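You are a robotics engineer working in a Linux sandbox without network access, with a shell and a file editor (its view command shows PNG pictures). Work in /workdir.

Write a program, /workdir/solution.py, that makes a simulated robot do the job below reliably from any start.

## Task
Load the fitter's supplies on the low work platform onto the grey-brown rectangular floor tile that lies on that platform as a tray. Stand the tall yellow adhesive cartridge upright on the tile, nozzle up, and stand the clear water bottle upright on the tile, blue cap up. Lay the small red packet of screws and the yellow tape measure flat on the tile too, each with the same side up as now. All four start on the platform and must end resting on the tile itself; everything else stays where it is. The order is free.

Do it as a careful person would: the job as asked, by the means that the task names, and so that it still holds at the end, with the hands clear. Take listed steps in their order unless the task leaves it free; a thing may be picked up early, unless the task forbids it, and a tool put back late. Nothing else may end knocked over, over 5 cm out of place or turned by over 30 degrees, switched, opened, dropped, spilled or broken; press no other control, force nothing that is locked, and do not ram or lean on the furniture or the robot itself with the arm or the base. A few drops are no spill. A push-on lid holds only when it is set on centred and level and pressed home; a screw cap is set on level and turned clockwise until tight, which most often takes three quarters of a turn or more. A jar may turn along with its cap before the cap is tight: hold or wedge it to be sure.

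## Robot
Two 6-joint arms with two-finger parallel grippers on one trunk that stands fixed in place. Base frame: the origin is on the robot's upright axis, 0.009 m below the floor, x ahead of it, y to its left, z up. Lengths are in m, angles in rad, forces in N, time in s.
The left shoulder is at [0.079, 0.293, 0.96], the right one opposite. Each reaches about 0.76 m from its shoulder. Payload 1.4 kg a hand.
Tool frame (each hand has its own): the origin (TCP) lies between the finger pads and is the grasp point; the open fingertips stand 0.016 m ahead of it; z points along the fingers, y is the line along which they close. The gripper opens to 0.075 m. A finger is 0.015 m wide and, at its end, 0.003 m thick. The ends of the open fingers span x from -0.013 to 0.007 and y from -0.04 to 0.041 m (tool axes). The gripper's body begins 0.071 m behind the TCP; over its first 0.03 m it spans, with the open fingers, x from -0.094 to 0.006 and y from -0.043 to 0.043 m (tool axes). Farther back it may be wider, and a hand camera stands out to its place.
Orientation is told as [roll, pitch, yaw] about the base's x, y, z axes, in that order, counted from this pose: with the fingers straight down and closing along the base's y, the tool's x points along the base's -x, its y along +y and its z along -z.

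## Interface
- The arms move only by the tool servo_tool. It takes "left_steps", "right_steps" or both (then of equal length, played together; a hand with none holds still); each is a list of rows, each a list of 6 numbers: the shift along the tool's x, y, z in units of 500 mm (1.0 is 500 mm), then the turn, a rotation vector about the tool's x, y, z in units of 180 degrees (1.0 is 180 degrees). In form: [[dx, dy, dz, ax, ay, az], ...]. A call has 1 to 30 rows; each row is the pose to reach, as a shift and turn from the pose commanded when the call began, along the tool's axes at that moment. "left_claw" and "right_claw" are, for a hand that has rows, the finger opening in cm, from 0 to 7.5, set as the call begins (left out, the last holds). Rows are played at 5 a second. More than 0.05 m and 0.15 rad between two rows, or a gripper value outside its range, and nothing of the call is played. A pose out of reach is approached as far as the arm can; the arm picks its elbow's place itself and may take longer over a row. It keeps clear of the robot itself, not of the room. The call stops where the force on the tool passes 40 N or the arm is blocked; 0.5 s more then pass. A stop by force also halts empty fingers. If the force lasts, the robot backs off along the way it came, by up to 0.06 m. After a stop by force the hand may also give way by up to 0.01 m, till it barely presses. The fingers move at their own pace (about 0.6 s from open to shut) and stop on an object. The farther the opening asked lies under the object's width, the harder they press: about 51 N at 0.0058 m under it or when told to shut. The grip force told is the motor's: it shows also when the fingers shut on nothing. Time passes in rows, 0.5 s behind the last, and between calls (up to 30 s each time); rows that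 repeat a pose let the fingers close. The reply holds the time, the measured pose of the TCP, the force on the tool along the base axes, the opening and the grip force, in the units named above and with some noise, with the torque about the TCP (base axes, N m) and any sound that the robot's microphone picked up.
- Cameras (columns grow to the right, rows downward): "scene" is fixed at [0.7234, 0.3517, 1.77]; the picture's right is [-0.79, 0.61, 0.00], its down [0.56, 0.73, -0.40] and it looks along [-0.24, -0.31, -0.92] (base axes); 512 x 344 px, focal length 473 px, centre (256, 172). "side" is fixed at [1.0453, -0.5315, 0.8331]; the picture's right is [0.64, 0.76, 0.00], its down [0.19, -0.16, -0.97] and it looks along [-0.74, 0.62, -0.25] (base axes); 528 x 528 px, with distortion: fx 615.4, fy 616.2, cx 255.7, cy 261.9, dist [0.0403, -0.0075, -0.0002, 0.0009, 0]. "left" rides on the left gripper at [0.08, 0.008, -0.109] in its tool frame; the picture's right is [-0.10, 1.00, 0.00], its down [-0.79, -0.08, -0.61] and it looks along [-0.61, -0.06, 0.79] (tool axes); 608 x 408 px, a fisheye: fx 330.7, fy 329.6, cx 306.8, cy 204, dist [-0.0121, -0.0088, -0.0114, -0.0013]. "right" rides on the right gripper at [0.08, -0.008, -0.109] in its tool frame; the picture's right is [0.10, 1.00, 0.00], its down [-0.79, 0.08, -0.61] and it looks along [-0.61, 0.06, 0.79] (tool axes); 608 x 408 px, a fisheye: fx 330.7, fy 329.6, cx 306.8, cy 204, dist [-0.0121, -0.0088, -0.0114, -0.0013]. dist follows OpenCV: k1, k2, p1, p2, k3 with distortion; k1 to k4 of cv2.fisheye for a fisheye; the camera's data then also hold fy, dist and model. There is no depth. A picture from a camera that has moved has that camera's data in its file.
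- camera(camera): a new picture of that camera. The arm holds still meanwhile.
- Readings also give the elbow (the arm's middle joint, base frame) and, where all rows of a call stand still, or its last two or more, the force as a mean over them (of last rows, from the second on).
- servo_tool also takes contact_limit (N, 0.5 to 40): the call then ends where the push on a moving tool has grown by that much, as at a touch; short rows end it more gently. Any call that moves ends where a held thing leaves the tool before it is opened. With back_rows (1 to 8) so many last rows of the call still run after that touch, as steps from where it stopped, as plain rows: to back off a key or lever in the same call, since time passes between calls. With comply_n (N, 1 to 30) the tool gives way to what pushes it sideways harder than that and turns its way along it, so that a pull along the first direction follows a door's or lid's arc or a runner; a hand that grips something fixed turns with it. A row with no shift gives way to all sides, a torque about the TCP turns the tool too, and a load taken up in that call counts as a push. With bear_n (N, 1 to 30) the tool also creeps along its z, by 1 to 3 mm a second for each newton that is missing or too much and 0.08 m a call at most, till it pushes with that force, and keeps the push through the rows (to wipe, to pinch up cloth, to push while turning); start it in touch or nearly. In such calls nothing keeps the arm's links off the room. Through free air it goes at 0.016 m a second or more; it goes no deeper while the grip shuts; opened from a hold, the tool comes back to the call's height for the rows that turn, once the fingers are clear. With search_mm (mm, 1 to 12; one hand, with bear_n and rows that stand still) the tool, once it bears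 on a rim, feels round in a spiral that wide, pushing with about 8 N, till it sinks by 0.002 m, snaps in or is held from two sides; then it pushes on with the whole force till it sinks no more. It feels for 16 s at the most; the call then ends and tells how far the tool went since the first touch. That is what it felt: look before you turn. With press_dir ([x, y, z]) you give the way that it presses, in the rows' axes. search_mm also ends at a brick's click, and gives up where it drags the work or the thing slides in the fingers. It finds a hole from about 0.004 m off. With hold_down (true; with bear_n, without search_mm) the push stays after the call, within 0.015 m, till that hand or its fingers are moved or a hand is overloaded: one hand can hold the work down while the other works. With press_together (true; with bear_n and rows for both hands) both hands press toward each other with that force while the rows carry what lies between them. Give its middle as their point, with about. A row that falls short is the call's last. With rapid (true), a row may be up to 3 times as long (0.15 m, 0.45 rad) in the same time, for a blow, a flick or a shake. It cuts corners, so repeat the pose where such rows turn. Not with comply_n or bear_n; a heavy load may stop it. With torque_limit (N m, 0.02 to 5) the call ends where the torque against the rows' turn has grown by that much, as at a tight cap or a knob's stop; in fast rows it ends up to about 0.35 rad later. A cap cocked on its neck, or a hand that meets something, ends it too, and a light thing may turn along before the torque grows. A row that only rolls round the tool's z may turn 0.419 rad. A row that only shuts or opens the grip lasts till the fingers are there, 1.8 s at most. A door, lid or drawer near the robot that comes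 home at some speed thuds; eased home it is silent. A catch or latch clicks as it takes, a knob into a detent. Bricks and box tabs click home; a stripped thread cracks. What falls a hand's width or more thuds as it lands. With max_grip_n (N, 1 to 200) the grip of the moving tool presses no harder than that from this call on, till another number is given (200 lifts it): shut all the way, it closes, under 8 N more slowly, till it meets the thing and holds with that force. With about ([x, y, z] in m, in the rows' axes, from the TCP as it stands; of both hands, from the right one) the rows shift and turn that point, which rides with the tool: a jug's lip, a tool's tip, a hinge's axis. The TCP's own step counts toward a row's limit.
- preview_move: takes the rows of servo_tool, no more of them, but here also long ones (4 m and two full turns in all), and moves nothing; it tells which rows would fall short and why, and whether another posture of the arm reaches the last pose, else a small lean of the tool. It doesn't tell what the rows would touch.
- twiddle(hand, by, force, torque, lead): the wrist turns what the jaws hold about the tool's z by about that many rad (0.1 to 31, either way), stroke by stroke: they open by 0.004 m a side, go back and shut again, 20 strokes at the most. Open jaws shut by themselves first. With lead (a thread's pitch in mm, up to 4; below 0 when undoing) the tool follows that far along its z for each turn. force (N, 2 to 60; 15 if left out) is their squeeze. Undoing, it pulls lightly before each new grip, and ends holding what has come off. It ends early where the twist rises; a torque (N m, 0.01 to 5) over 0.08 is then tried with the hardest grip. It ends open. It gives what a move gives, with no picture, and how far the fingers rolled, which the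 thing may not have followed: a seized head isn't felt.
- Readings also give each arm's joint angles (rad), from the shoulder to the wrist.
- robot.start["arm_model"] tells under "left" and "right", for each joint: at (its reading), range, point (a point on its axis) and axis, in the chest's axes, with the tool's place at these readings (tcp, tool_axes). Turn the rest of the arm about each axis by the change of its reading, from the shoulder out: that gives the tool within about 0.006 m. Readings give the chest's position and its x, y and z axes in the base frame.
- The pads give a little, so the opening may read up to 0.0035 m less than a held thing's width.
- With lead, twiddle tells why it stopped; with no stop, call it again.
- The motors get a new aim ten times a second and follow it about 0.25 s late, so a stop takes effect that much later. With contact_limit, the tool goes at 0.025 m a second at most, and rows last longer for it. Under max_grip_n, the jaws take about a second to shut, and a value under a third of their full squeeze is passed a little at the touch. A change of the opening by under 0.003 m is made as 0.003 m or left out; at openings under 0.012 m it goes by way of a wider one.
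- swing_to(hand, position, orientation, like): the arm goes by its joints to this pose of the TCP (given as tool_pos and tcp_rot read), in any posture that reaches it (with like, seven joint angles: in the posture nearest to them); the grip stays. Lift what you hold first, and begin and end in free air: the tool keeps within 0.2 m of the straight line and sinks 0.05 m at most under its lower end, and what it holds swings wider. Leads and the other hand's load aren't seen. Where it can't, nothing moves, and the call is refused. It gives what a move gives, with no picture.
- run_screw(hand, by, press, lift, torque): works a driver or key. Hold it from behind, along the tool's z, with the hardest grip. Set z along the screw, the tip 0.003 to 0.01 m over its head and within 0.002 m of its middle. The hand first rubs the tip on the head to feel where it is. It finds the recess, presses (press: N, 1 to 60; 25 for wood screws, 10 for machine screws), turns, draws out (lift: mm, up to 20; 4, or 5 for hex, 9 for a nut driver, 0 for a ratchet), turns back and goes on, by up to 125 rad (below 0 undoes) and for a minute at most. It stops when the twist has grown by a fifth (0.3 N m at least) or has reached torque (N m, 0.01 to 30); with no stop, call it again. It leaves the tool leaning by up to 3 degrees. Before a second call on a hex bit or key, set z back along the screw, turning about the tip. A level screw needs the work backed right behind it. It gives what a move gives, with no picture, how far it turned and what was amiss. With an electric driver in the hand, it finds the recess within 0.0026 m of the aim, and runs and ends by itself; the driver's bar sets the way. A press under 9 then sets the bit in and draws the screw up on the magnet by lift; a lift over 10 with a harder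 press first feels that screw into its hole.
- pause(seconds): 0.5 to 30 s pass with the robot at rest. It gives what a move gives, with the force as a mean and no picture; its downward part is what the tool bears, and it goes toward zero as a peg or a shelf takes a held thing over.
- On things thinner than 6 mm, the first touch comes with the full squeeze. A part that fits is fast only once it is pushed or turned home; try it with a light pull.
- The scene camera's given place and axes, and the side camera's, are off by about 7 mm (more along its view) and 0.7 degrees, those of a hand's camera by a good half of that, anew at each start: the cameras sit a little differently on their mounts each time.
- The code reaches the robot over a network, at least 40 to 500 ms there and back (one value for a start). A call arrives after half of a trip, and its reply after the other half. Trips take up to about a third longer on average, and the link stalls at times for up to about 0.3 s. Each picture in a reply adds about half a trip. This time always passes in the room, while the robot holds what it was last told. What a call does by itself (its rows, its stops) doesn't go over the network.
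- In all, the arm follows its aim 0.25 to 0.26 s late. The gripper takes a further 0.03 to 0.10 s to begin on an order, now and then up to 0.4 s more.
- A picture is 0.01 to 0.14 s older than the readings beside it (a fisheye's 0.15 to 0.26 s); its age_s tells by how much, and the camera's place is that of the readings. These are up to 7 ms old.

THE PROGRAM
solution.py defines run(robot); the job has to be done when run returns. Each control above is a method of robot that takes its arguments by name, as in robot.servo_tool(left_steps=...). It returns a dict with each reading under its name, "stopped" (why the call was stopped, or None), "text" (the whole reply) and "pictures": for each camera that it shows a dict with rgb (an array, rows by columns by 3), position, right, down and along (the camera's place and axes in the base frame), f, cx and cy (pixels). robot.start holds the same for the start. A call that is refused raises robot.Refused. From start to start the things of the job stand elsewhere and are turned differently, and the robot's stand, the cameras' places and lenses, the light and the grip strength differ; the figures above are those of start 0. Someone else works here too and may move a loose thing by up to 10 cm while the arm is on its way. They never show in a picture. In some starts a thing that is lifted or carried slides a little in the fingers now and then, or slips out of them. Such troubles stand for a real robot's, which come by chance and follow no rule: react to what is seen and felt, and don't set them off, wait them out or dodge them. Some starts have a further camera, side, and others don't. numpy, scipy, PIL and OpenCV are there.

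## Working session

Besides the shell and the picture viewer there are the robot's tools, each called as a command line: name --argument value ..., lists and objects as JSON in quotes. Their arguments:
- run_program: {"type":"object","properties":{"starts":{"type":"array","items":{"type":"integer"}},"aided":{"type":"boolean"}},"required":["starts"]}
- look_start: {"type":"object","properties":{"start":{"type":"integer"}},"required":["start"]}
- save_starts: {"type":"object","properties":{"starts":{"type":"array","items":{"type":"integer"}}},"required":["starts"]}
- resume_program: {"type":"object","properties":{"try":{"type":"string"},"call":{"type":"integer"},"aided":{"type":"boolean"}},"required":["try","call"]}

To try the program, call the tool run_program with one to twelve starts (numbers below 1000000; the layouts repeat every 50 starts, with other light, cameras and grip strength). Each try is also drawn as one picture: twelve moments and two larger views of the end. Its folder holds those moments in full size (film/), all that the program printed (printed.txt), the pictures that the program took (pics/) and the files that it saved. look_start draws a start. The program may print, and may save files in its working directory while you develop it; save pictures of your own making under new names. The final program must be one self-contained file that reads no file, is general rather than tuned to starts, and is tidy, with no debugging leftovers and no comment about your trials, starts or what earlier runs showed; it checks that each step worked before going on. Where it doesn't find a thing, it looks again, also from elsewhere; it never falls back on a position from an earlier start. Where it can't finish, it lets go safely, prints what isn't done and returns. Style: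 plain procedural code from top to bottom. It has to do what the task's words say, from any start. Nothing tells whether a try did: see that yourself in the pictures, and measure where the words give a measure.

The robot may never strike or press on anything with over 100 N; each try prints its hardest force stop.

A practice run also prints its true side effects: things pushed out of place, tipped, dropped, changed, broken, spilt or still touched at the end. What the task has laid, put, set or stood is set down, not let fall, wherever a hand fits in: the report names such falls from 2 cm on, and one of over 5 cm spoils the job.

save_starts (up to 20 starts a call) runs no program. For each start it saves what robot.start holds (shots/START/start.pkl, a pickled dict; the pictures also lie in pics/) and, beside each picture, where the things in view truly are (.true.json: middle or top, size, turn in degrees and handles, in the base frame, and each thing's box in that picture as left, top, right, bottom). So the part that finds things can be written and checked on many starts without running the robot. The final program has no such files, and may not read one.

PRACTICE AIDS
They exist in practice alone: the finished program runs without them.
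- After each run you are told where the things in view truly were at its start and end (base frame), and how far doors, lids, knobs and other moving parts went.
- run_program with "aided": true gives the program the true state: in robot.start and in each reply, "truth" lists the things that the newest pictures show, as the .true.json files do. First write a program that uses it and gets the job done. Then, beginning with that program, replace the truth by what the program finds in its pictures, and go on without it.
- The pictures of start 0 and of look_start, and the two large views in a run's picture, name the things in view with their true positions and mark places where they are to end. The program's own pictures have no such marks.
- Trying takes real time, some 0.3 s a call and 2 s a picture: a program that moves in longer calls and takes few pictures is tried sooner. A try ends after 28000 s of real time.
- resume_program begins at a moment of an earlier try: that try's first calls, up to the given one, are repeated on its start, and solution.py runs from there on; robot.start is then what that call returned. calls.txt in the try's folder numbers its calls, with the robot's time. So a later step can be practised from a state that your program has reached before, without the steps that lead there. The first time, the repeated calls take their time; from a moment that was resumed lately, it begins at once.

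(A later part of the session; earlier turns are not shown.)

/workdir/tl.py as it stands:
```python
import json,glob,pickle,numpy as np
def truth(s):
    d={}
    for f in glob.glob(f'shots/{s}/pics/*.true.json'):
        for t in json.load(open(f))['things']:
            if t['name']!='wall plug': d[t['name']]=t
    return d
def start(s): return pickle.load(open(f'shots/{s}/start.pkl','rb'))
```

View /workdir/v/a.png

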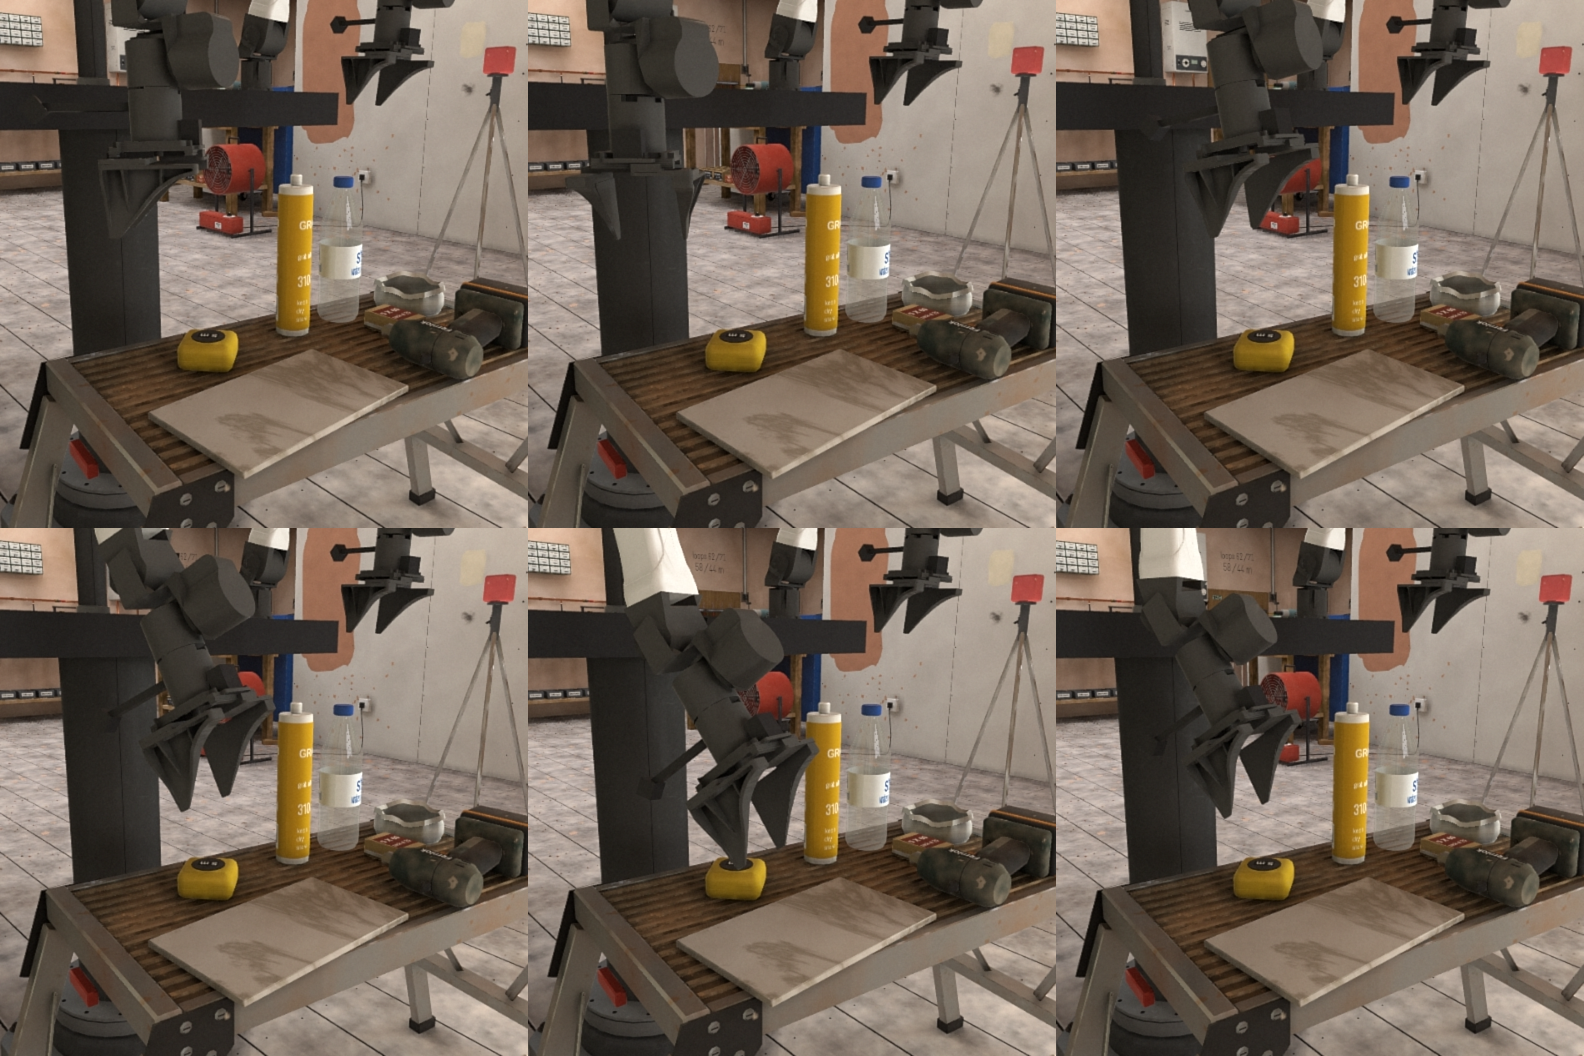

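```bash
cd /workdir; cat > cam0.py <<'E'
import numpy as np,cv2,pickle
from scipy.spatial.transform import Rotation as Rot
DOWN=np.diag([-1.,1,-1])
def pose(r,h):
    return np.array(r[h+'_tool_pos']),Rot.from_euler('xyz',r[h+'_tcp_rot']).as_matrix()@DOWN
def proj(c,P):
    R=np.array([c['right'],c['down'],c['along']]);X=(np.asarray(P,float)-c['position'])@R.T
    if c.get('model')=='fisheye':
        r=np.hypot(X[...,0],X[...,1])+1e-12;t=np.arctan2(r,X[...,2]);k=c['dist']
        s=t*(1+k[0]*t**2+k[1]*t**4+k[2]*t**6+k[3]*t**8)/r;u=X[...,:2]*s[...,None]
    else:
        u=X[...,:2]/X[...,2:]
        if 'dist' in c:
            r2=(u**2).sum(-1,keepdims=True);k=c['dist'];u=u*(1+k[0]*r2+k[1]*r2**2)
    return u*[c['f'],c.get('fy',c['f'])]+[c['cx'],c['cy']]
E
python3 -c "
from cam0 import *
L=pickle.load(open('runs/002_start0/log.pkl','rb'))
S=[]
for n,k,r in L:
    if n=='servo_tool': last=r
    if n=='camera' and k['camera']=='side': S.append((last,r['pictures']['side']))
ims=[]
for i,ax in ((1,0),(2,1)):
    r,c=S[i];p,R=pose(r,'right')
    a,z=np.meshgrid(np.arange(-0.13,0.13,0.0004),np.arange(-0.27,0.05,0.0004))
    T=np.zeros(a.shape+(3,));T[...,ax]=a;T[...,2]=z
    if ax==1:T[...,0]=-0.044
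    uv=proj(c,T@R.T+p).astype(np.float32)
    im=cv2.remap(c['rgb'],uv[...,0],uv[...,1],cv2.INTER_CUBIC)
    im=(255*np.clip(im/110,0,1)**0.8).astype(np.uint8)
    for v in range(-12,13,2):
        x=int((v/100+0.13)/0.0004);im[::4,x]=(0,255,0);cv2.putText(im,str(v),(x,12),0,0.4,(255,255,0))
    for v in range(-26,5,2):
        y=int((v/100+0.27)/0.0004);im[y,::4]=(0,255,0);cv2.putText(im,str(v),(0,y),0,0.4,(255,255,0))
    ims.append(im)
cv2.imwrite('v/a.png',np.hstack(ims)[:,:,::-1])
H=[r['pictures'][k['camera']]['rgb'] for n,k,r in L if n=='camera' and k['camera'] in('left','right')]
ims=[H[i] for i in (3,4,5,6,8,13)]
cv2.imwrite('v/b.png',np.vstack([np.hstack(ims[i:i+2]) for i in (0,2,4)])[:,:,::-1])
"
```

```text
(no output)
```

View /workdir/v/a.png

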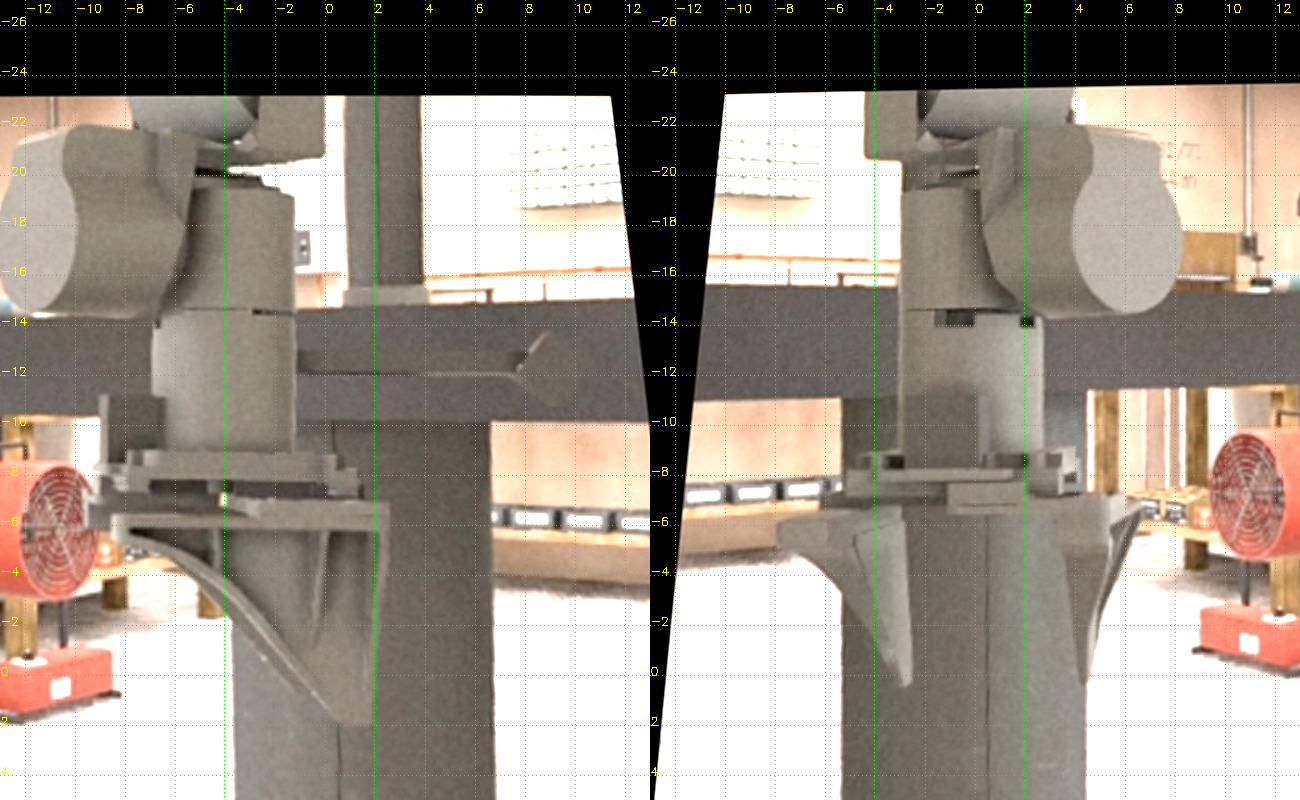

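View /workdir/v/b.png

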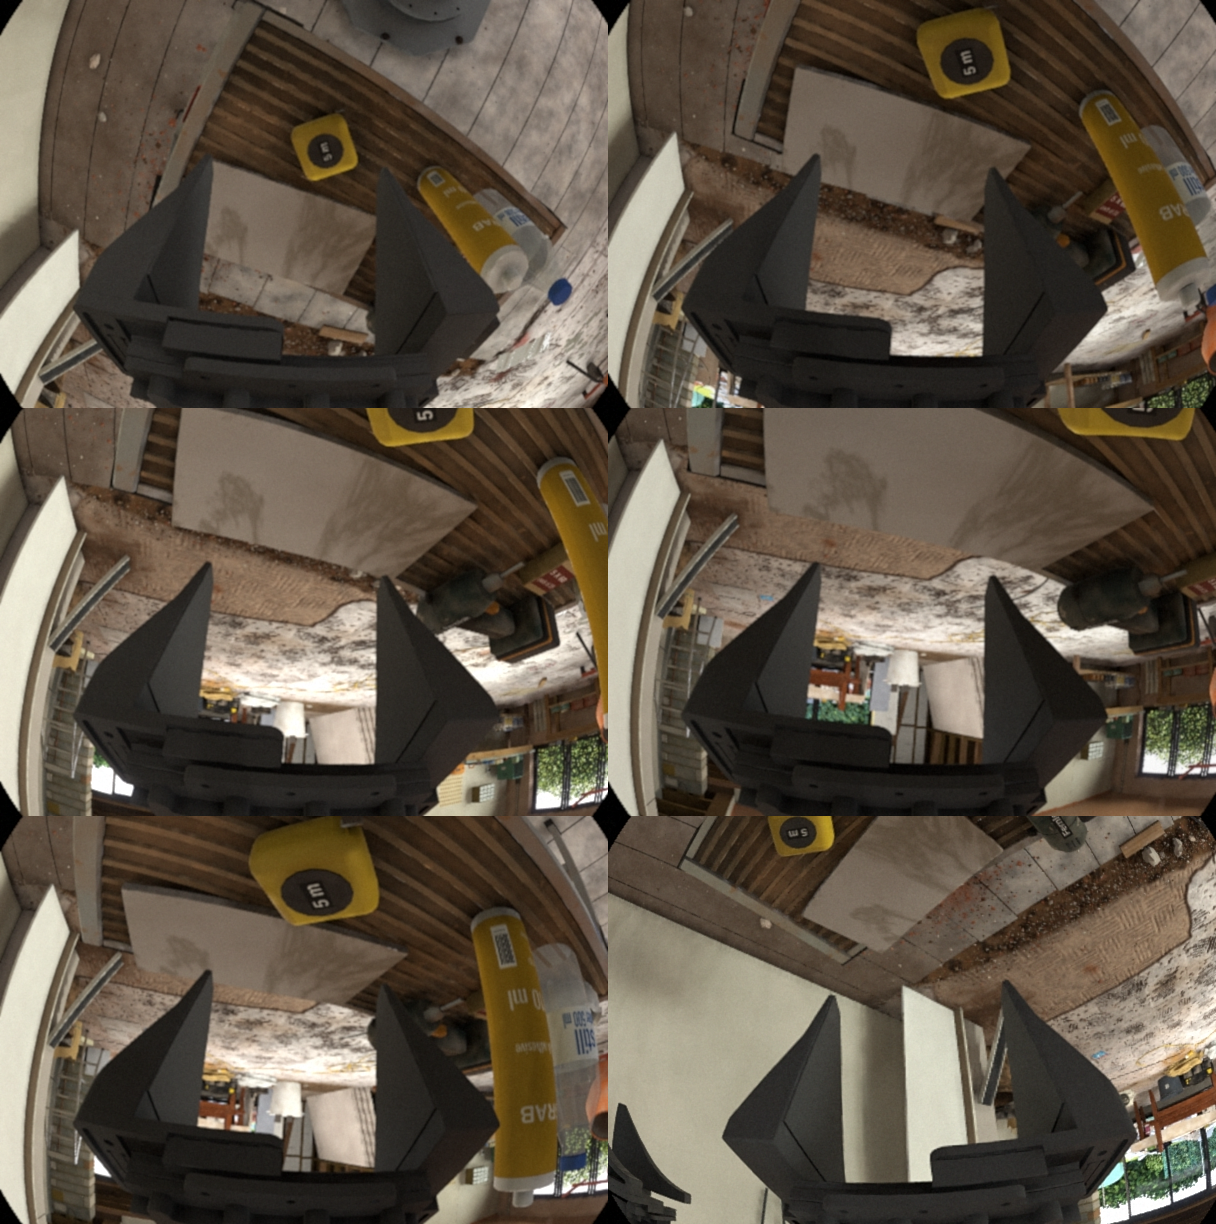

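```bash
cd /workdir; cat > solution.py <<'E'
import numpy as np, pickle, time
from scipy.spatial.transform import Rotation as Rot
DOWN=np.diag([-1.,1,-1])
LOG=[]
def pose(r,h):
    return np.array(r[h+'_tool_pos']),Rot.from_euler('xyz',r[h+'_tcp_rot']).as_matrix()@DOWN
def ori(yaw,tilt,roll=0):
    return Rot.from_euler('ZXY',[yaw,roll,-tilt],degrees=True).as_matrix()@DOWN
def run(robot):
    r=robot.start; LOG.append(('start',{},r))
    T={t['name'].split()[-1]:t for t in r['truth']}
    cmd={h:pose(r,h) for h in ('left','right')}
    def call(n,**k):
        r=getattr(robot,n)(**k); LOG.append((n,k,r)); return r
    def go(h,p,R,**k):
        p=np.array(p,float)
        p0,R0=cmd[h]
        d=R0.T@(p-p0); w=Rot.from_matrix(R0.T@R).as_rotvec()
        n=int(max(np.linalg.norm(d)/0.03,np.linalg.norm(w)/0.12))+1
        rows=[list(np.r_[d*f/0.5,w*f/np.pi]) for f in np.arange(1,n+1)/n]
        r=call('servo_tool',**{h+'_steps':rows+rows[-1:]*2},**k)
        cmd[h]=(p,R)
        pm,Rm=pose(r,h)
        if np.linalg.norm(pm-p)>0.015 or r['stopped']: print(h,p,pm-p,r['stopped'])
        return r
    def park(h):
        s=1 if h=='left' else -1
        go(h,[0.28,0.52*s,0.86],ori(45*s,0))
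    for h in cmd:
        go(h,np.r_[cmd[h][0][:2],0.86],DOWN); park(h)
    r=call('camera',camera='scene')
    T.update({t['name'].split()[-1]:t for t in r['truth']})
    C={k:np.array(v['centre']) for k,v in T.items()}
    z0=C['tile'][2]-0.004
    def look(h,p,yaw,tilt):
        go(h,p,ori(yaw,tilt)); call('camera',camera=h)
    def az(h,p): return np.degrees(np.arctan2(p[1]-(0.3 if h=='left' else -0.3),p[0]-0.06))
    def back(p,yaw,d,z): return [p[0]-d*np.cos(np.radians(yaw)),p[1]-d*np.sin(np.radians(yaw)),z0+z]
    for h in ('right','left'):
        s=1 if h=='left' else -1
        x,y=C['tile'][:2]
        look(h,[x-0.17,y+0.08+0.1*s,z0+0.36],-10*s,5)
        look(h,[x-0.13,y+0.06+0.08*s,z0+0.31],-55*s,0)
        look(h,[x-0.18,y+0.10,z0+0.30],-15*s,15)
        a=az(h,C['bottle'])
        look(h,back(C['bottle'],a,0.05,0.275),a,35)
        if h=='right':
            a=az(h,C['cartridge'])
            look(h,back(C['cartridge'],a,0.06,0.28),a,35)
            look(h,back(C['cartridge'],a,0.06,0.22),a,40)
            go(h,back(C['cartridge'],a,0.06,0.28),ori(a,35))
            a=az(h,C['measure']); a=a+(T['measure']['yaw']-a+45)%90-45
            look(h,back(C['measure'],a,0.04,0.28),a,5)
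            if np.linalg.norm((C['measure']-C['cartridge'])[:2])>0.14:
                look(h,back(C['measure'],a,0.035,0.11),a,25)
                look(h,back(C['measure'],a,0.01,0.07),a,25)
                go(h,back(C['measure'],a,0.04,0.30),ori(a,10))
        else:
            a=az(h,C['packet'])
            look(h,back(C['packet'],a,0.07,0.28),a,10)
        park(h)
    pickle.dump(LOG,open('log.pkl','wb'))
E
python3 -c "
from cam0 import *
from tl import *
ims=[]
for s,n in ((6,'water bottle'),(11,'water bottle'),(6,'grab adhesive cartridge'),(10,'tape measure')):
    c=start(s)['pictures']['side'];t=truth(s)[n]
    a,z=np.meshgrid(np.arange(-0.055,0.055,0.00035),np.arange(0.25,-0.03,-0.00035))
    P=np.r_[t['centre'][:2],t['foot_top_z'][0]]+a[...,None]*np.array(c['right'])+z[...,None]*np.array([0,0,1.])
    uv=proj(c,P).astype(np.float32)
    im=cv2.remap(c['rgb'],uv[...,0],uv[...,1],cv2.INTER_CUBIC)
    for v in range(-4,5,2):
        x=int((v/100+0.055)/0.00035);im[::5,x]=(0,255,0)
    for v in range(-2,25,2):
        y=int((0.25-v/100)/0.00035);im[y,::5]=(0,255,0);cv2.putText(im,str(v),(0,y),0,0.4,(255,255,0))
    ims.append(im)
cv2.imwrite('v/a.png',np.hstack(ims)[:,:,::-1])
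"
```

```text
(no output)
```

View /workdir/v/a.png

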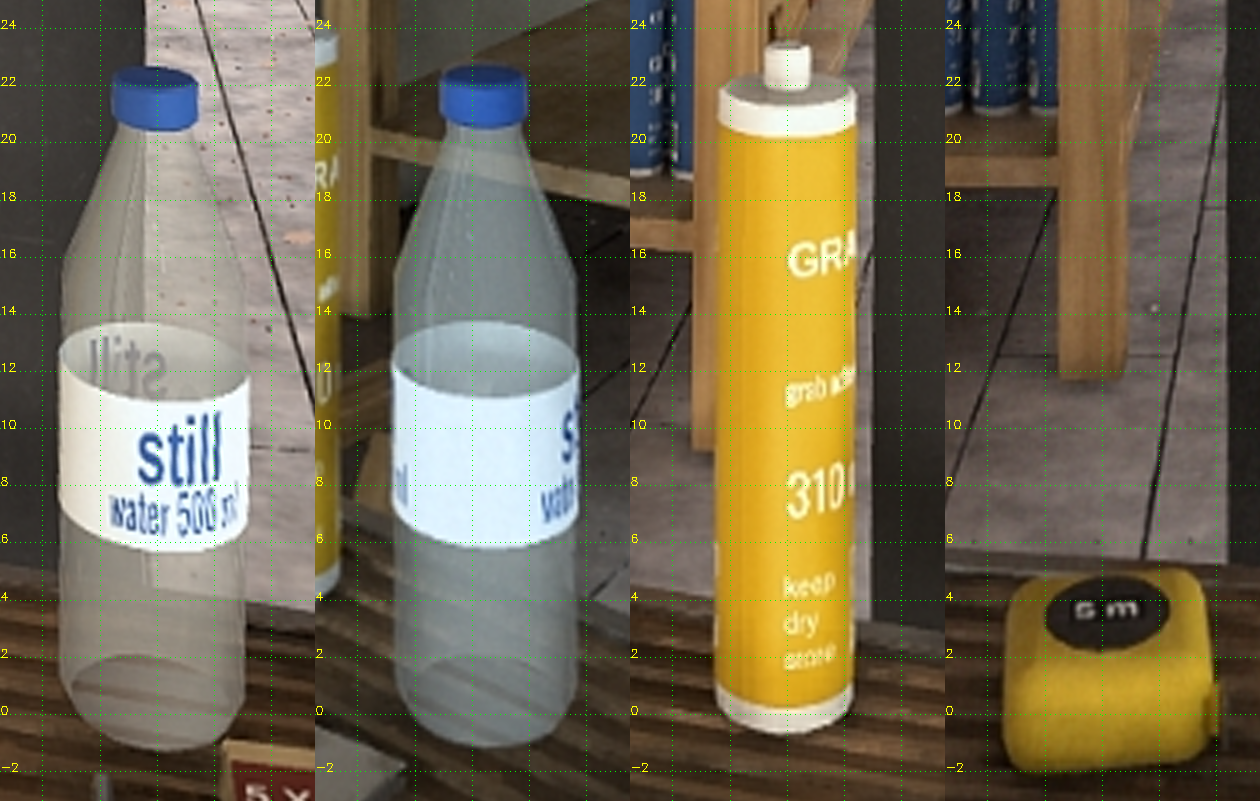

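run_program --starts '[1,3,4,8,10,13,19]' --aided true

```text
start 1: the program ran to its end; ended at 72 s after 37 calls; force stops 0; side effects: none; picture: runs/003_start1/film.png
truly, at the start (base frame, m): grab adhesive cartridge middle [0.471, 0.002, 0.617], turned -5.0 degrees; old floor tile middle [0.58, -0.109, 0.506], turned -94.0 degrees; water bottle middle [0.46, 0.099, 0.612], turned -166.0 degrees; long screws packet middle [0.562, 0.113, 0.515], turned -94.0 degrees; tape measure middle [0.408, -0.144, 0.52], turned -107.0 degrees; tape hook middle [0.375, -0.151, 0.52], slid to -0.0 (shut 0.0, open 0.055); impact driver chuck middle [0.598, 0.068, 0.53], turned to -0.0 degrees (shut 0.0, open 360.0); wall plug middle [0.482, 0.238, 0.508], turned -92.0 degrees; hop-up platform middle [0.539, 0.004, 0.441], turned -101.0 degrees; wall plug middle [0.491, 0.238, 0.508], turned -95.0 degrees; open bag of wall plugs middle [0.515, 0.253, 0.523], turned -6.0 degrees; wall plug middle [0.5, 0.237, 0.508], turned -97.0 degrees; wall plug middle [0.509, 0.236, 0.508], turned -95.0 degrees; wall plug middle [0.518, 0.236, 0.508], turned -92.0 degrees; hop-up right leg lock middle [0.475, -0.325, 0.454], slid to -0.0 (shut 0.0, open 0.007); wall plug middle [0.528, 0.235, 0.508], turned -92.0 degrees
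truly, at the end (base frame, m): grab adhesive cartridge middle [0.471, 0.002, 0.617], turned -5.0 degrees; old floor tile middle [0.58, -0.109, 0.506], turned -94.0 degrees; water bottle middle [0.46, 0.099, 0.612], turned -166.0 degrees; long screws packet middle [0.562, 0.113, 0.515], turned -94.0 degrees; tape measure middle [0.408, -0.144, 0.52], turned -107.0 degrees
truly, parts that move: tape hook slides from 0 (shut) to 55 (open) mm: -0 at the start, -0 to -0 on the way, -0 at the end; impact driver chuck turns from 0 (shut) to 360 (open) degrees: -0 at the start, -0 to -0 on the way, -0 at the end; hop-up right leg lock slides from 0 (shut) to 7 (open) mm: -0 at the start, -0 to -0 on the way, -0 at the end; impact driver direction switch turns from 0 (shut) to 50 (open) degrees: 0 at the start, 0 to 0 on the way, 0 at the end; impact driver trigger slides from 0 (shut) to 7 (open) mm: -0 at the start, -0 to -0 on the way, -0 at the end

start 3: the program ran to its end; ended at 52 s after 32 calls; force stops 0; side effects: none; picture: runs/003_start3/film.png
truly, at the start (base frame, m): grab adhesive cartridge middle [0.392, 0.008, 0.614], turned -17.0 degrees; old floor tile middle [0.558, -0.09, 0.503], turned -101.0 degrees; water bottle middle [0.393, 0.148, 0.609], turned 16.0 degrees; long screws packet middle [0.504, 0.166, 0.512], turned -94.0 degrees; tape measure middle [0.376, -0.114, 0.517], turned 9.0 degrees; impact driver chuck middle [0.553, 0.136, 0.527], turned to -0.0 degrees (shut 0.0, open 360.0); open bag of wall plugs middle [0.453, 0.312, 0.52], turned -1.0 degrees; wall plug middle [0.421, 0.294, 0.504], turned -86.0 degrees; wall plug middle [0.43, 0.294, 0.504], turned -90.0 degrees; wall plug middle [0.439, 0.294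, 0.504], turned -92.0 degrees; wall plug middle [0.448, 0.295, 0.504], turned -90.0 degrees; wall plug middle [0.458, 0.295, 0.504], turned -86.0 degrees; impact driver trigger middle [0.599, 0.184, 0.53], slid to -0.0 (shut 0.0, open 0.007); wall plug middle [0.467, 0.295, 0.504], turned -87.0 degrees; wall plug middle [0.476, 0.295, 0.504], turned -90.0 degrees; wall plug middle [0.485, 0.295, 0.504], turned -92.0 degrees
truly, at the end (base frame, m): grab adhesive cartridge middle [0.392, 0.008, 0.614], turned -17.0 degrees; old floor tile middle [0.558, -0.09, 0.503], turned -101.0 degrees; water bottle middle [0.393, 0.148, 0.609], turned 16.0 degrees; long screws packet middle [0.504, 0.166, 0.512], turned -94.0 degrees; tape measure middle [0.376, -0.114, 0.517], turned 9.0 degrees; wall plug middle [0.42, 0.328, 0.504], turned -91.0 degrees; wall plug middle [0.429, 0.328, 0.504], turned -91.0 degrees; wall plug middle [0.439, 0.328, 0.504], turned -88.0 degrees; open bag of wall plugs middle [0.453, 0.312, 0.52], turned -1.0 degrees; wall plug middle [0.448, 0.329, 0.504], turned -86.0 degrees; wall plug middle [0.457, 0.329, 0.504], turned -88.0 degrees; wall plug middle [0.421, 0.294, 0.504], turned -86.0 degrees; wall plug middle [0.466, 0.329, 0.504], turned -92.0 degrees; wall plug middle [0.43, 0.294, 0.504], turned -90.0 degrees; wall plug middle [0.475, 0.329, 0.504], turned -91.0 degrees; wall plug middle [0.439, 0.294, 0.504], turned -92.0 degrees
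truly, parts that move: impact driver chuck turns from 0 (shut) to 360 (open) degrees: -0 at the start, -0 to -0 on the way, -0 at the end; impact driver trigger slides from 0 (shut) to 7 (open) mm: -0 at the start, -0 to -0 on the way, -0 at the end; tape hook slides from 0 (shut) to 55 (open) mm: -0 at the start, -0 to -0 on the way, -0 at the end; hop-up right leg lock slides from 0 (shut) to 7 (open) mm: -0 at the start, -0 to -0 on the way, -0 at the end; impact driver direction switch turns from 0 (shut) to 50 (open) degrees: 0 at the start, 0 to 0 on the way, 0 at the end

start 4: the program ran to its end; ended at 57 s after 37 calls; force stops 0; side effects: none; picture: runs/003_start4/film.png
truly, at the start (base frame, m): grab adhesive cartridge middle [0.389, -0.004, 0.609], turned -31.0 degrees; old floor tile middle [0.523, -0.057, 0.498], turned -83.0 degrees; water bottle middle [0.35, 0.11, 0.604], turned 38.0 degrees; long screws packet middle [0.44, 0.159, 0.507], turned 93.0 degrees; tape measure middle [0.399, -0.16, 0.512], turned 117.0 degrees; battery pack middle [0.549, 0.299, 0.532], turned 97.0 degrees; impact driver trigger middle [0.546, 0.173, 0.524], slid to -0.0 (shut 0.0, open 0.007); open bag of wall plugs middle [0.388, 0.286, 0.515], turned 5.0 degrees; impact driver chuck middle [0.505, 0.121, 0.522], turned to -0.0 degrees (shut 0.0, open 360.0); impact driver middle [0.568, 0.187, 0.525], turned 97.0 degrees; wall plug middle [0.422, 0.273, 0.499], turned -86.0 degrees; wall plug middle [0.413, 0.272, 0.499], turned -84.0 degrees; wall plug middle [0.404, 0.271, 0.499], turned -81.0 degrees; wall plug middle [0.395, 0.269, 0.499], turned -81.0 degrees; wall plug middle [0.386, 0.268, 0.499], turned -84.0 degrees; wall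 plug middle [0.377, 0.267, 0.499], turned -86.0 degrees
truly, at the end (base frame, m): grab adhesive cartridge middle [0.389, -0.004, 0.609], turned -31.0 degrees; old floor tile middle [0.523, -0.057, 0.498], turned -83.0 degrees; water bottle middle [0.35, 0.11, 0.604], turned 38.0 degrees; long screws packet middle [0.44, 0.159, 0.507], turned 93.0 degrees; tape measure middle [0.399, -0.16, 0.512], turned 117.0 degrees; wall plug middle [0.354, 0.299, 0.499], turned -86.0 degrees; wall plug middle [0.363, 0.3, 0.499], turned -85.0 degrees; wall plug middle [0.372, 0.301, 0.499], turned -82.0 degrees; open bag of wall plugs middle [0.388, 0.286, 0.515], turned 5.0 degrees; wall plug middle [0.382, 0.302, 0.499], turned -80.0 degrees; wall plug middle [0.391, 0.303, 0.499], turned -83.0 degrees; wall plug middle [0.4, 0.304, 0.499], turned -86.0 degrees; wall plug middle [0.409, 0.305, 0.499], turned -85.0 degrees; wall plug middle [0.418, 0.307, 0.499], turned -81.0 degrees; wall plug middle [0.358, 0.265, 0.499], turned -81.0 degrees; wall plug middle [0.367, 0.266, 0.499], turned -84.0 degrees
truly, parts that move: impact driver trigger slides from 0 (shut) to 7 (open) mm: -0 at the start, -0 to -0 on the way, -0 at the end; impact driver chuck turns from 0 (shut) to 360 (open) degrees: -0 at the start, -0 to -0 on the way, -0 at the end; tape hook slides from 0 (shut) to 55 (open) mm: -0 at the start, -0 to -0 on the way, -0 at the end; hop-up right leg lock slides from 0 (shut) to 7 (open) mm: -0 at the start, -0 to -0 on the way, -0 at the end; impact driver direction switch turns from 0 (shut) to 50 (open) degrees: 0 at the start, 0 to 0 on the way, 0 at the end; hop-up right leg frame turns from 0 (shut) to 95 (open) degrees: 0 at the start, 0 to 0 on the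 way, 0 at the end

start 8: the program ran to its end; ended at 68 s after 37 calls; force stops 0; side effects: none; picture: runs/003_start8/film.png
truly, at the start (base frame, m): grab adhesive cartridge middle [0.351, -0.041, 0.615], turned 68.0 degrees; old floor tile middle [0.551, -0.116, 0.504], turned -100.0 degrees; water bottle middle [0.397, 0.105, 0.61], turned -60.0 degrees; long screws packet middle [0.499, 0.11, 0.513], turned -158.0 degrees; tape measure middle [0.384, -0.202, 0.518], turned -82.0 degrees; tape hook middle [0.357, -0.221, 0.518], slid to -0.0 (shut 0.0, open 0.055); impact driver chuck middle [0.557, 0.068, 0.528], turned to -0.0 degrees (shut 0.0, open 360.0); wall plug middle [0.438, 0.236, 0.505], turned -91.0 degrees; wall plug middle [0.447, 0.235, 0.505], turned -94.0 degrees; open bag of wall plugs middle [0.471, 0.251, 0.521], turned -5.0 degrees; wall plug middle [0.456, 0.234, 0.505], turned -96.0 degrees; wall plug middle [0.465, 0.234, 0.505], turned -94.0 degrees; wall plug middle [0.474, 0.233, 0.505], turned -91.0 degrees; hop-up platform middle [0.499, 0.002, 0.439], turned -100.0 degrees; wall plug middle [0.484, 0.233, 0.505], turned -91.0 degrees; impact driver trigger middle [0.607, 0.112, 0.53], slid to -0.0 (shut 0.0, open 0.007)
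truly, at the end (base frame, m): grab adhesive cartridge middle [0.351, -0.041, 0.615], turned 68.0 degrees; old floor tile middle [0.551, -0.116, 0.504], turned -100.0 degrees; water bottle middle [0.397, 0.105, 0.61], turned -60.0 degrees; long screws packet middle [0.499, 0.11, 0.513], turned -158.0 degrees; tape measure middle [0.384, -0.202, 0.518], turned -82.0 degrees
truly, parts that move: tape hook slides from 0 (shut) to 55 (open) mm: -0 at the start, -0 to -0 on the way, -0 at the end; impact driver chuck turns from 0 (shut) to 360 (open) degrees: -0 at the start, -0 to -0 on the way, -0 at the end; impact driver trigger slides from 0 (shut) to 7 (open) mm: -0 at the start, -0 to -0 on the way, -0 at the end; hop-up right leg lock slides from 0 (shut) to 7 (open) mm: -0 at the start, -0 to -0 on the way, -0 at the end; impact driver direction switch turns from 0 (shut) to 50 (open) degrees: 0 at the start, 0 to 0 on the way, 0 at the end; hop-up right leg frame turns from 0 (shut) to 95 (open) degrees: 0 at the start, 0 to 0 on the way, 0 at the end

start 10: the program ran to its end; ended at 57 s after 32 calls; force stops 0; side effects: none; picture: runs/003_start10/film.png
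truly, at the start (base frame, m): grab adhesive cartridge middle [0.425, 0.006, 0.616], turned -18.0 degrees; old floor tile middle [0.572, -0.111, 0.505], turned -94.0 degrees; water bottle middle [0.458, 0.131, 0.611], turned -20.0 degrees; long screws packet middle [0.552, 0.111, 0.514], turned -94.0 degrees; tape measure middle [0.439, -0.133, 0.519], turned 94.0 degrees; tape hook middle [0.467, -0.116, 0.519], slid to -0.0 (shut 0.0, open 0.055); wall plug middle [0.471, 0.237, 0.506], turned -91.0 degrees; wall plug middle [0.48, 0.236, 0.506], turned -95.0 degrees; open bag of wall plugs middle [0.504, 0.251, 0.522], turned -6.0 degrees; impact driver chuck middle [0.588, 0.067, 0.529], turned to -0.0 degrees (shut 0.0, open 360.0); wall plug middle [0.489, 0.235, 0.506], turned -97.0 degrees; wall plug middle [0.499, 0.235, 0.506], turned -95.0 degrees; wall plug middle [0.508, 0.234, 0.506], turned -92.0 degrees; wall plug middle [0.517, 0.233, 0.506], turned -92.0 degrees; wall plug middle [0.474, 0.271, 0.506], turned -97.0 degrees; wall plug middle [0.526, 0.233, 0.506], turned -95.0 degrees
truly, at the end (base frame, m): grab adhesive cartridge middle [0.425, 0.006, 0.616], turned -18.0 degrees; old floor tile middle [0.572, -0.111, 0.505], turned -94.0 degrees; water bottle middle [0.458, 0.131, 0.611], turned -20.0 degrees; long screws packet middle [0.552, 0.111, 0.514], turned -94.0 degrees; tape measure middle [0.439, -0.133, 0.519], turned 94.0 degrees
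truly, parts that move: tape hook slides from 0 (shut) to 55 (open) mm: -0 at the start, -0 to -0 on the way, -0 at the end; impact driver chuck turns from 0 (shut) to 360 (open) degrees: -0 at the start, -0 to -0 on the way, -0 at the end; hop-up right leg lock slides from 0 (shut) to 7 (open) mm: -0 at the start, -0 to -0 on the way, -0 at the end; impact driver direction switch turns from 0 (shut) to 50 (open) degrees: 0 at the start, 0 to 0 on the way, 0 at the end; impact driver trigger slides from 0 (shut) to 7 (open) mm: -0 at the start, -0 to -0 on the way, -0 at the end

start 13: the program ran to its end; ended at 59 s after 32 calls; force stops 0; side effects: none; picture: runs/003_start13/film.png
truly, at the start (base frame, m): grab adhesive cartridge middle [0.483, 0.034, 0.607], turned -165.0 degrees; old floor tile middle [0.605, -0.093, 0.496], turned -92.0 degrees; water bottle middle [0.455, 0.135, 0.602], turned -46.0 degrees; long screws packet middle [0.571, 0.142, 0.505], turned -159.0 degrees; tape measure middle [0.419, -0.065, 0.51], turned -163.0 degrees; open bag of wall plugs middle [0.525, 0.266, 0.513], turned -4.0 degrees; wall plug middle [0.493, 0.251, 0.497], turned -90.0 degrees; wall plug middle [0.502, 0.25, 0.497], turned -93.0 degrees; wall plug middle [0.511, 0.25, 0.497], turned -95.0 degrees; wall plug middle [0.52, 0.25, 0.497], turned -93.0 degrees; wall plug middle [0.529, 0.249, 0.497], turned -90.0 degrees; wall plug middle [0.494, 0.285, 0.497], turned -95.0 degrees; wall plug middle [0.503, 0.284, 0.497], turned -94.0 degrees; wall plug middle [0.539, 0.249, 0.497], turned -90.0 degrees; wall plug middle [0.512, 0.284, 0.497], turned -91.0 degrees; wall plug middle [0.548, 0.249, 0.497], turned -93.0 degrees
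truly, at the end (base frame, m): grab adhesive cartridge middle [0.483, 0.034, 0.607], turned -165.0 degrees; old floor tile middle [0.605, -0.093, 0.496], turned -92.0 degrees; water bottle middle [0.455, 0.135, 0.602], turned -46.0 degrees; long screws packet middle [0.571, 0.142, 0.505], turned -159.0 degrees; tape measure middle [0.419, -0.065, 0.51], turned -163.0 degrees
truly, parts that move: tape hook slides from 0 (shut) to 55 (open) mm: -0 at the start, -0 to -0 on the way, -0 at the end; hop-up right leg lock slides from 0 (shut) to 7 (open) mm: -0 at the start, -0 to -0 on the way, -0 at the end; impact driver chuck turns from 0 (shut) to 360 (open) degrees: -0 at the start, -0 to -0 on the way, -0 at the end; impact driver direction switch turns from 0 (shut) to 50 (open) degrees: 0 at the start, 0 to 0 on the way, 0 at the end; impact driver trigger slides from 0 (shut) to 7 (open) mm: -0 at the start, -0 to -0 on the way, -0 at the end

start 19: the program ran to its end; ended at 58 s after 37 calls; force stops 0; side effects: none; picture: runs/003_start19/film.png
truly, at the start (base frame, m): grab adhesive cartridge middle [0.459, 0.022, 0.607], turned 17.0 degrees; old floor tile middle [0.593, -0.083, 0.496], turned -91.0 degrees; water bottle middle [0.453, 0.109, 0.602], turned -60.0 degrees; long screws packet middle [0.575, 0.161, 0.505], turned 176.0 degrees; tape measure middle [0.43, -0.131, 0.51], turned -139.0 degrees; wall plug middle [0.475, 0.258, 0.497], turned -88.0 degrees; open bag of wall plugs middle [0.507, 0.275, 0.513], turned -3.0 degrees; wall plug middle [0.484, 0.258, 0.497], turned -92.0 degrees; wall plug middle [0.493, 0.258, 0.497], turned -94.0 degrees; wall plug middle [0.502, 0.258, 0.497], turned -92.0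 degrees; wall plug middle [0.475, 0.292, 0.497], turned -94.0 degrees; wall plug middle [0.484, 0.292, 0.497], turned -93.0 degrees; wall plug middle [0.511, 0.258, 0.497], turned -88.0 degrees; wall plug middle [0.494, 0.292, 0.497], turned -90.0 degrees; wall plug middle [0.521, 0.258, 0.497], turned -89.0 degrees; wall plug middle [0.503, 0.292, 0.497], turned -88.0 degrees
truly, at the end (base frame, m): grab adhesive cartridge middle [0.459, 0.022, 0.607], turned 17.0 degrees; old floor tile middle [0.593, -0.083, 0.496], turned -91.0 degrees; water bottle middle [0.453, 0.109, 0.602], turned -60.0 degrees; long screws packet middle [0.575, 0.161, 0.505], turned 176.0 degrees; tape measure middle [0.451, -0.078, 0.51], turned -134.0 degrees
truly, parts that move: tape hook slides from 0 (shut) to 55 (open) mm: -0 at the start, -0 to -0 on the way, -0 at the end; hop-up right leg lock slides from 0 (shut) to 7 (open) mm: -0 at the start, -0 to -0 on the way, -0 at the end; impact driver chuck turns from 0 (shut) to 360 (open) degrees: -0 at the start, -0 to -0 on the way, -0 at the end; impact driver direction switch turns from 0 (shut) to 50 (open) degrees: 0 at the start, 0 to 0 on the way, 0 at the end; impact driver trigger slides from 0 (shut) to 7 (open) mm: -0 at the start, -0 to -0 on the way, -0 at the end
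```

```bash
cd /workdir; cat runs/003_*/printed.txt; python3 -c "
from cam0 import *
from tl import *
ims=[]
for s in (1,3,4,8,10,13,19):
    L=pickle.load(open(f'runs/003_start{s}/log.pkl','rb'))
    c=[r['pictures']['scene'] for n,k,r in L if n=='camera' and k['camera']=='scene'][0]
    t=truth(s)['old floor tile']
    y,x=np.meshgrid(np.arange(0.52,-0.24,-0.0012),np.arange(0.14,-0.28,-0.0012))
    P=np.stack([x+t['centre'][0],y+t['centre'][1],x*0+t['centre'][2]+0.015],-1)
    uv=proj(c,P).astype(np.float32)
    ims.append(cv2.remap(c['rgb'],uv[...,0],uv[...,1],cv2.INTER_CUBIC))
ims.append(cv2.resize(c['rgb'],ims[0].shape[1::-1]))
cv2.imwrite('v/a.png',np.vstack([np.hstack(ims[i:i+2]) for i in (0,2,4,6)])[:,:,::-1])
L=pickle.load(open(f'runs/003_start19/log.pkl','rb'))
H=[cv2.resize(r['pictures'][k['camera']]['rgb'],(456,306),interpolation=cv2.INTER_AREA) for n,k,r in L if n=='camera' and k['camera'] in('left','right')]
H+=[H[0]*0]
cv2.imwrite('v/b.png',np.vstack([np.hstack(H[i:i+3]) for i in range(0,15,3)])[:,:,::-1])
"
```

```text
(no output)
```

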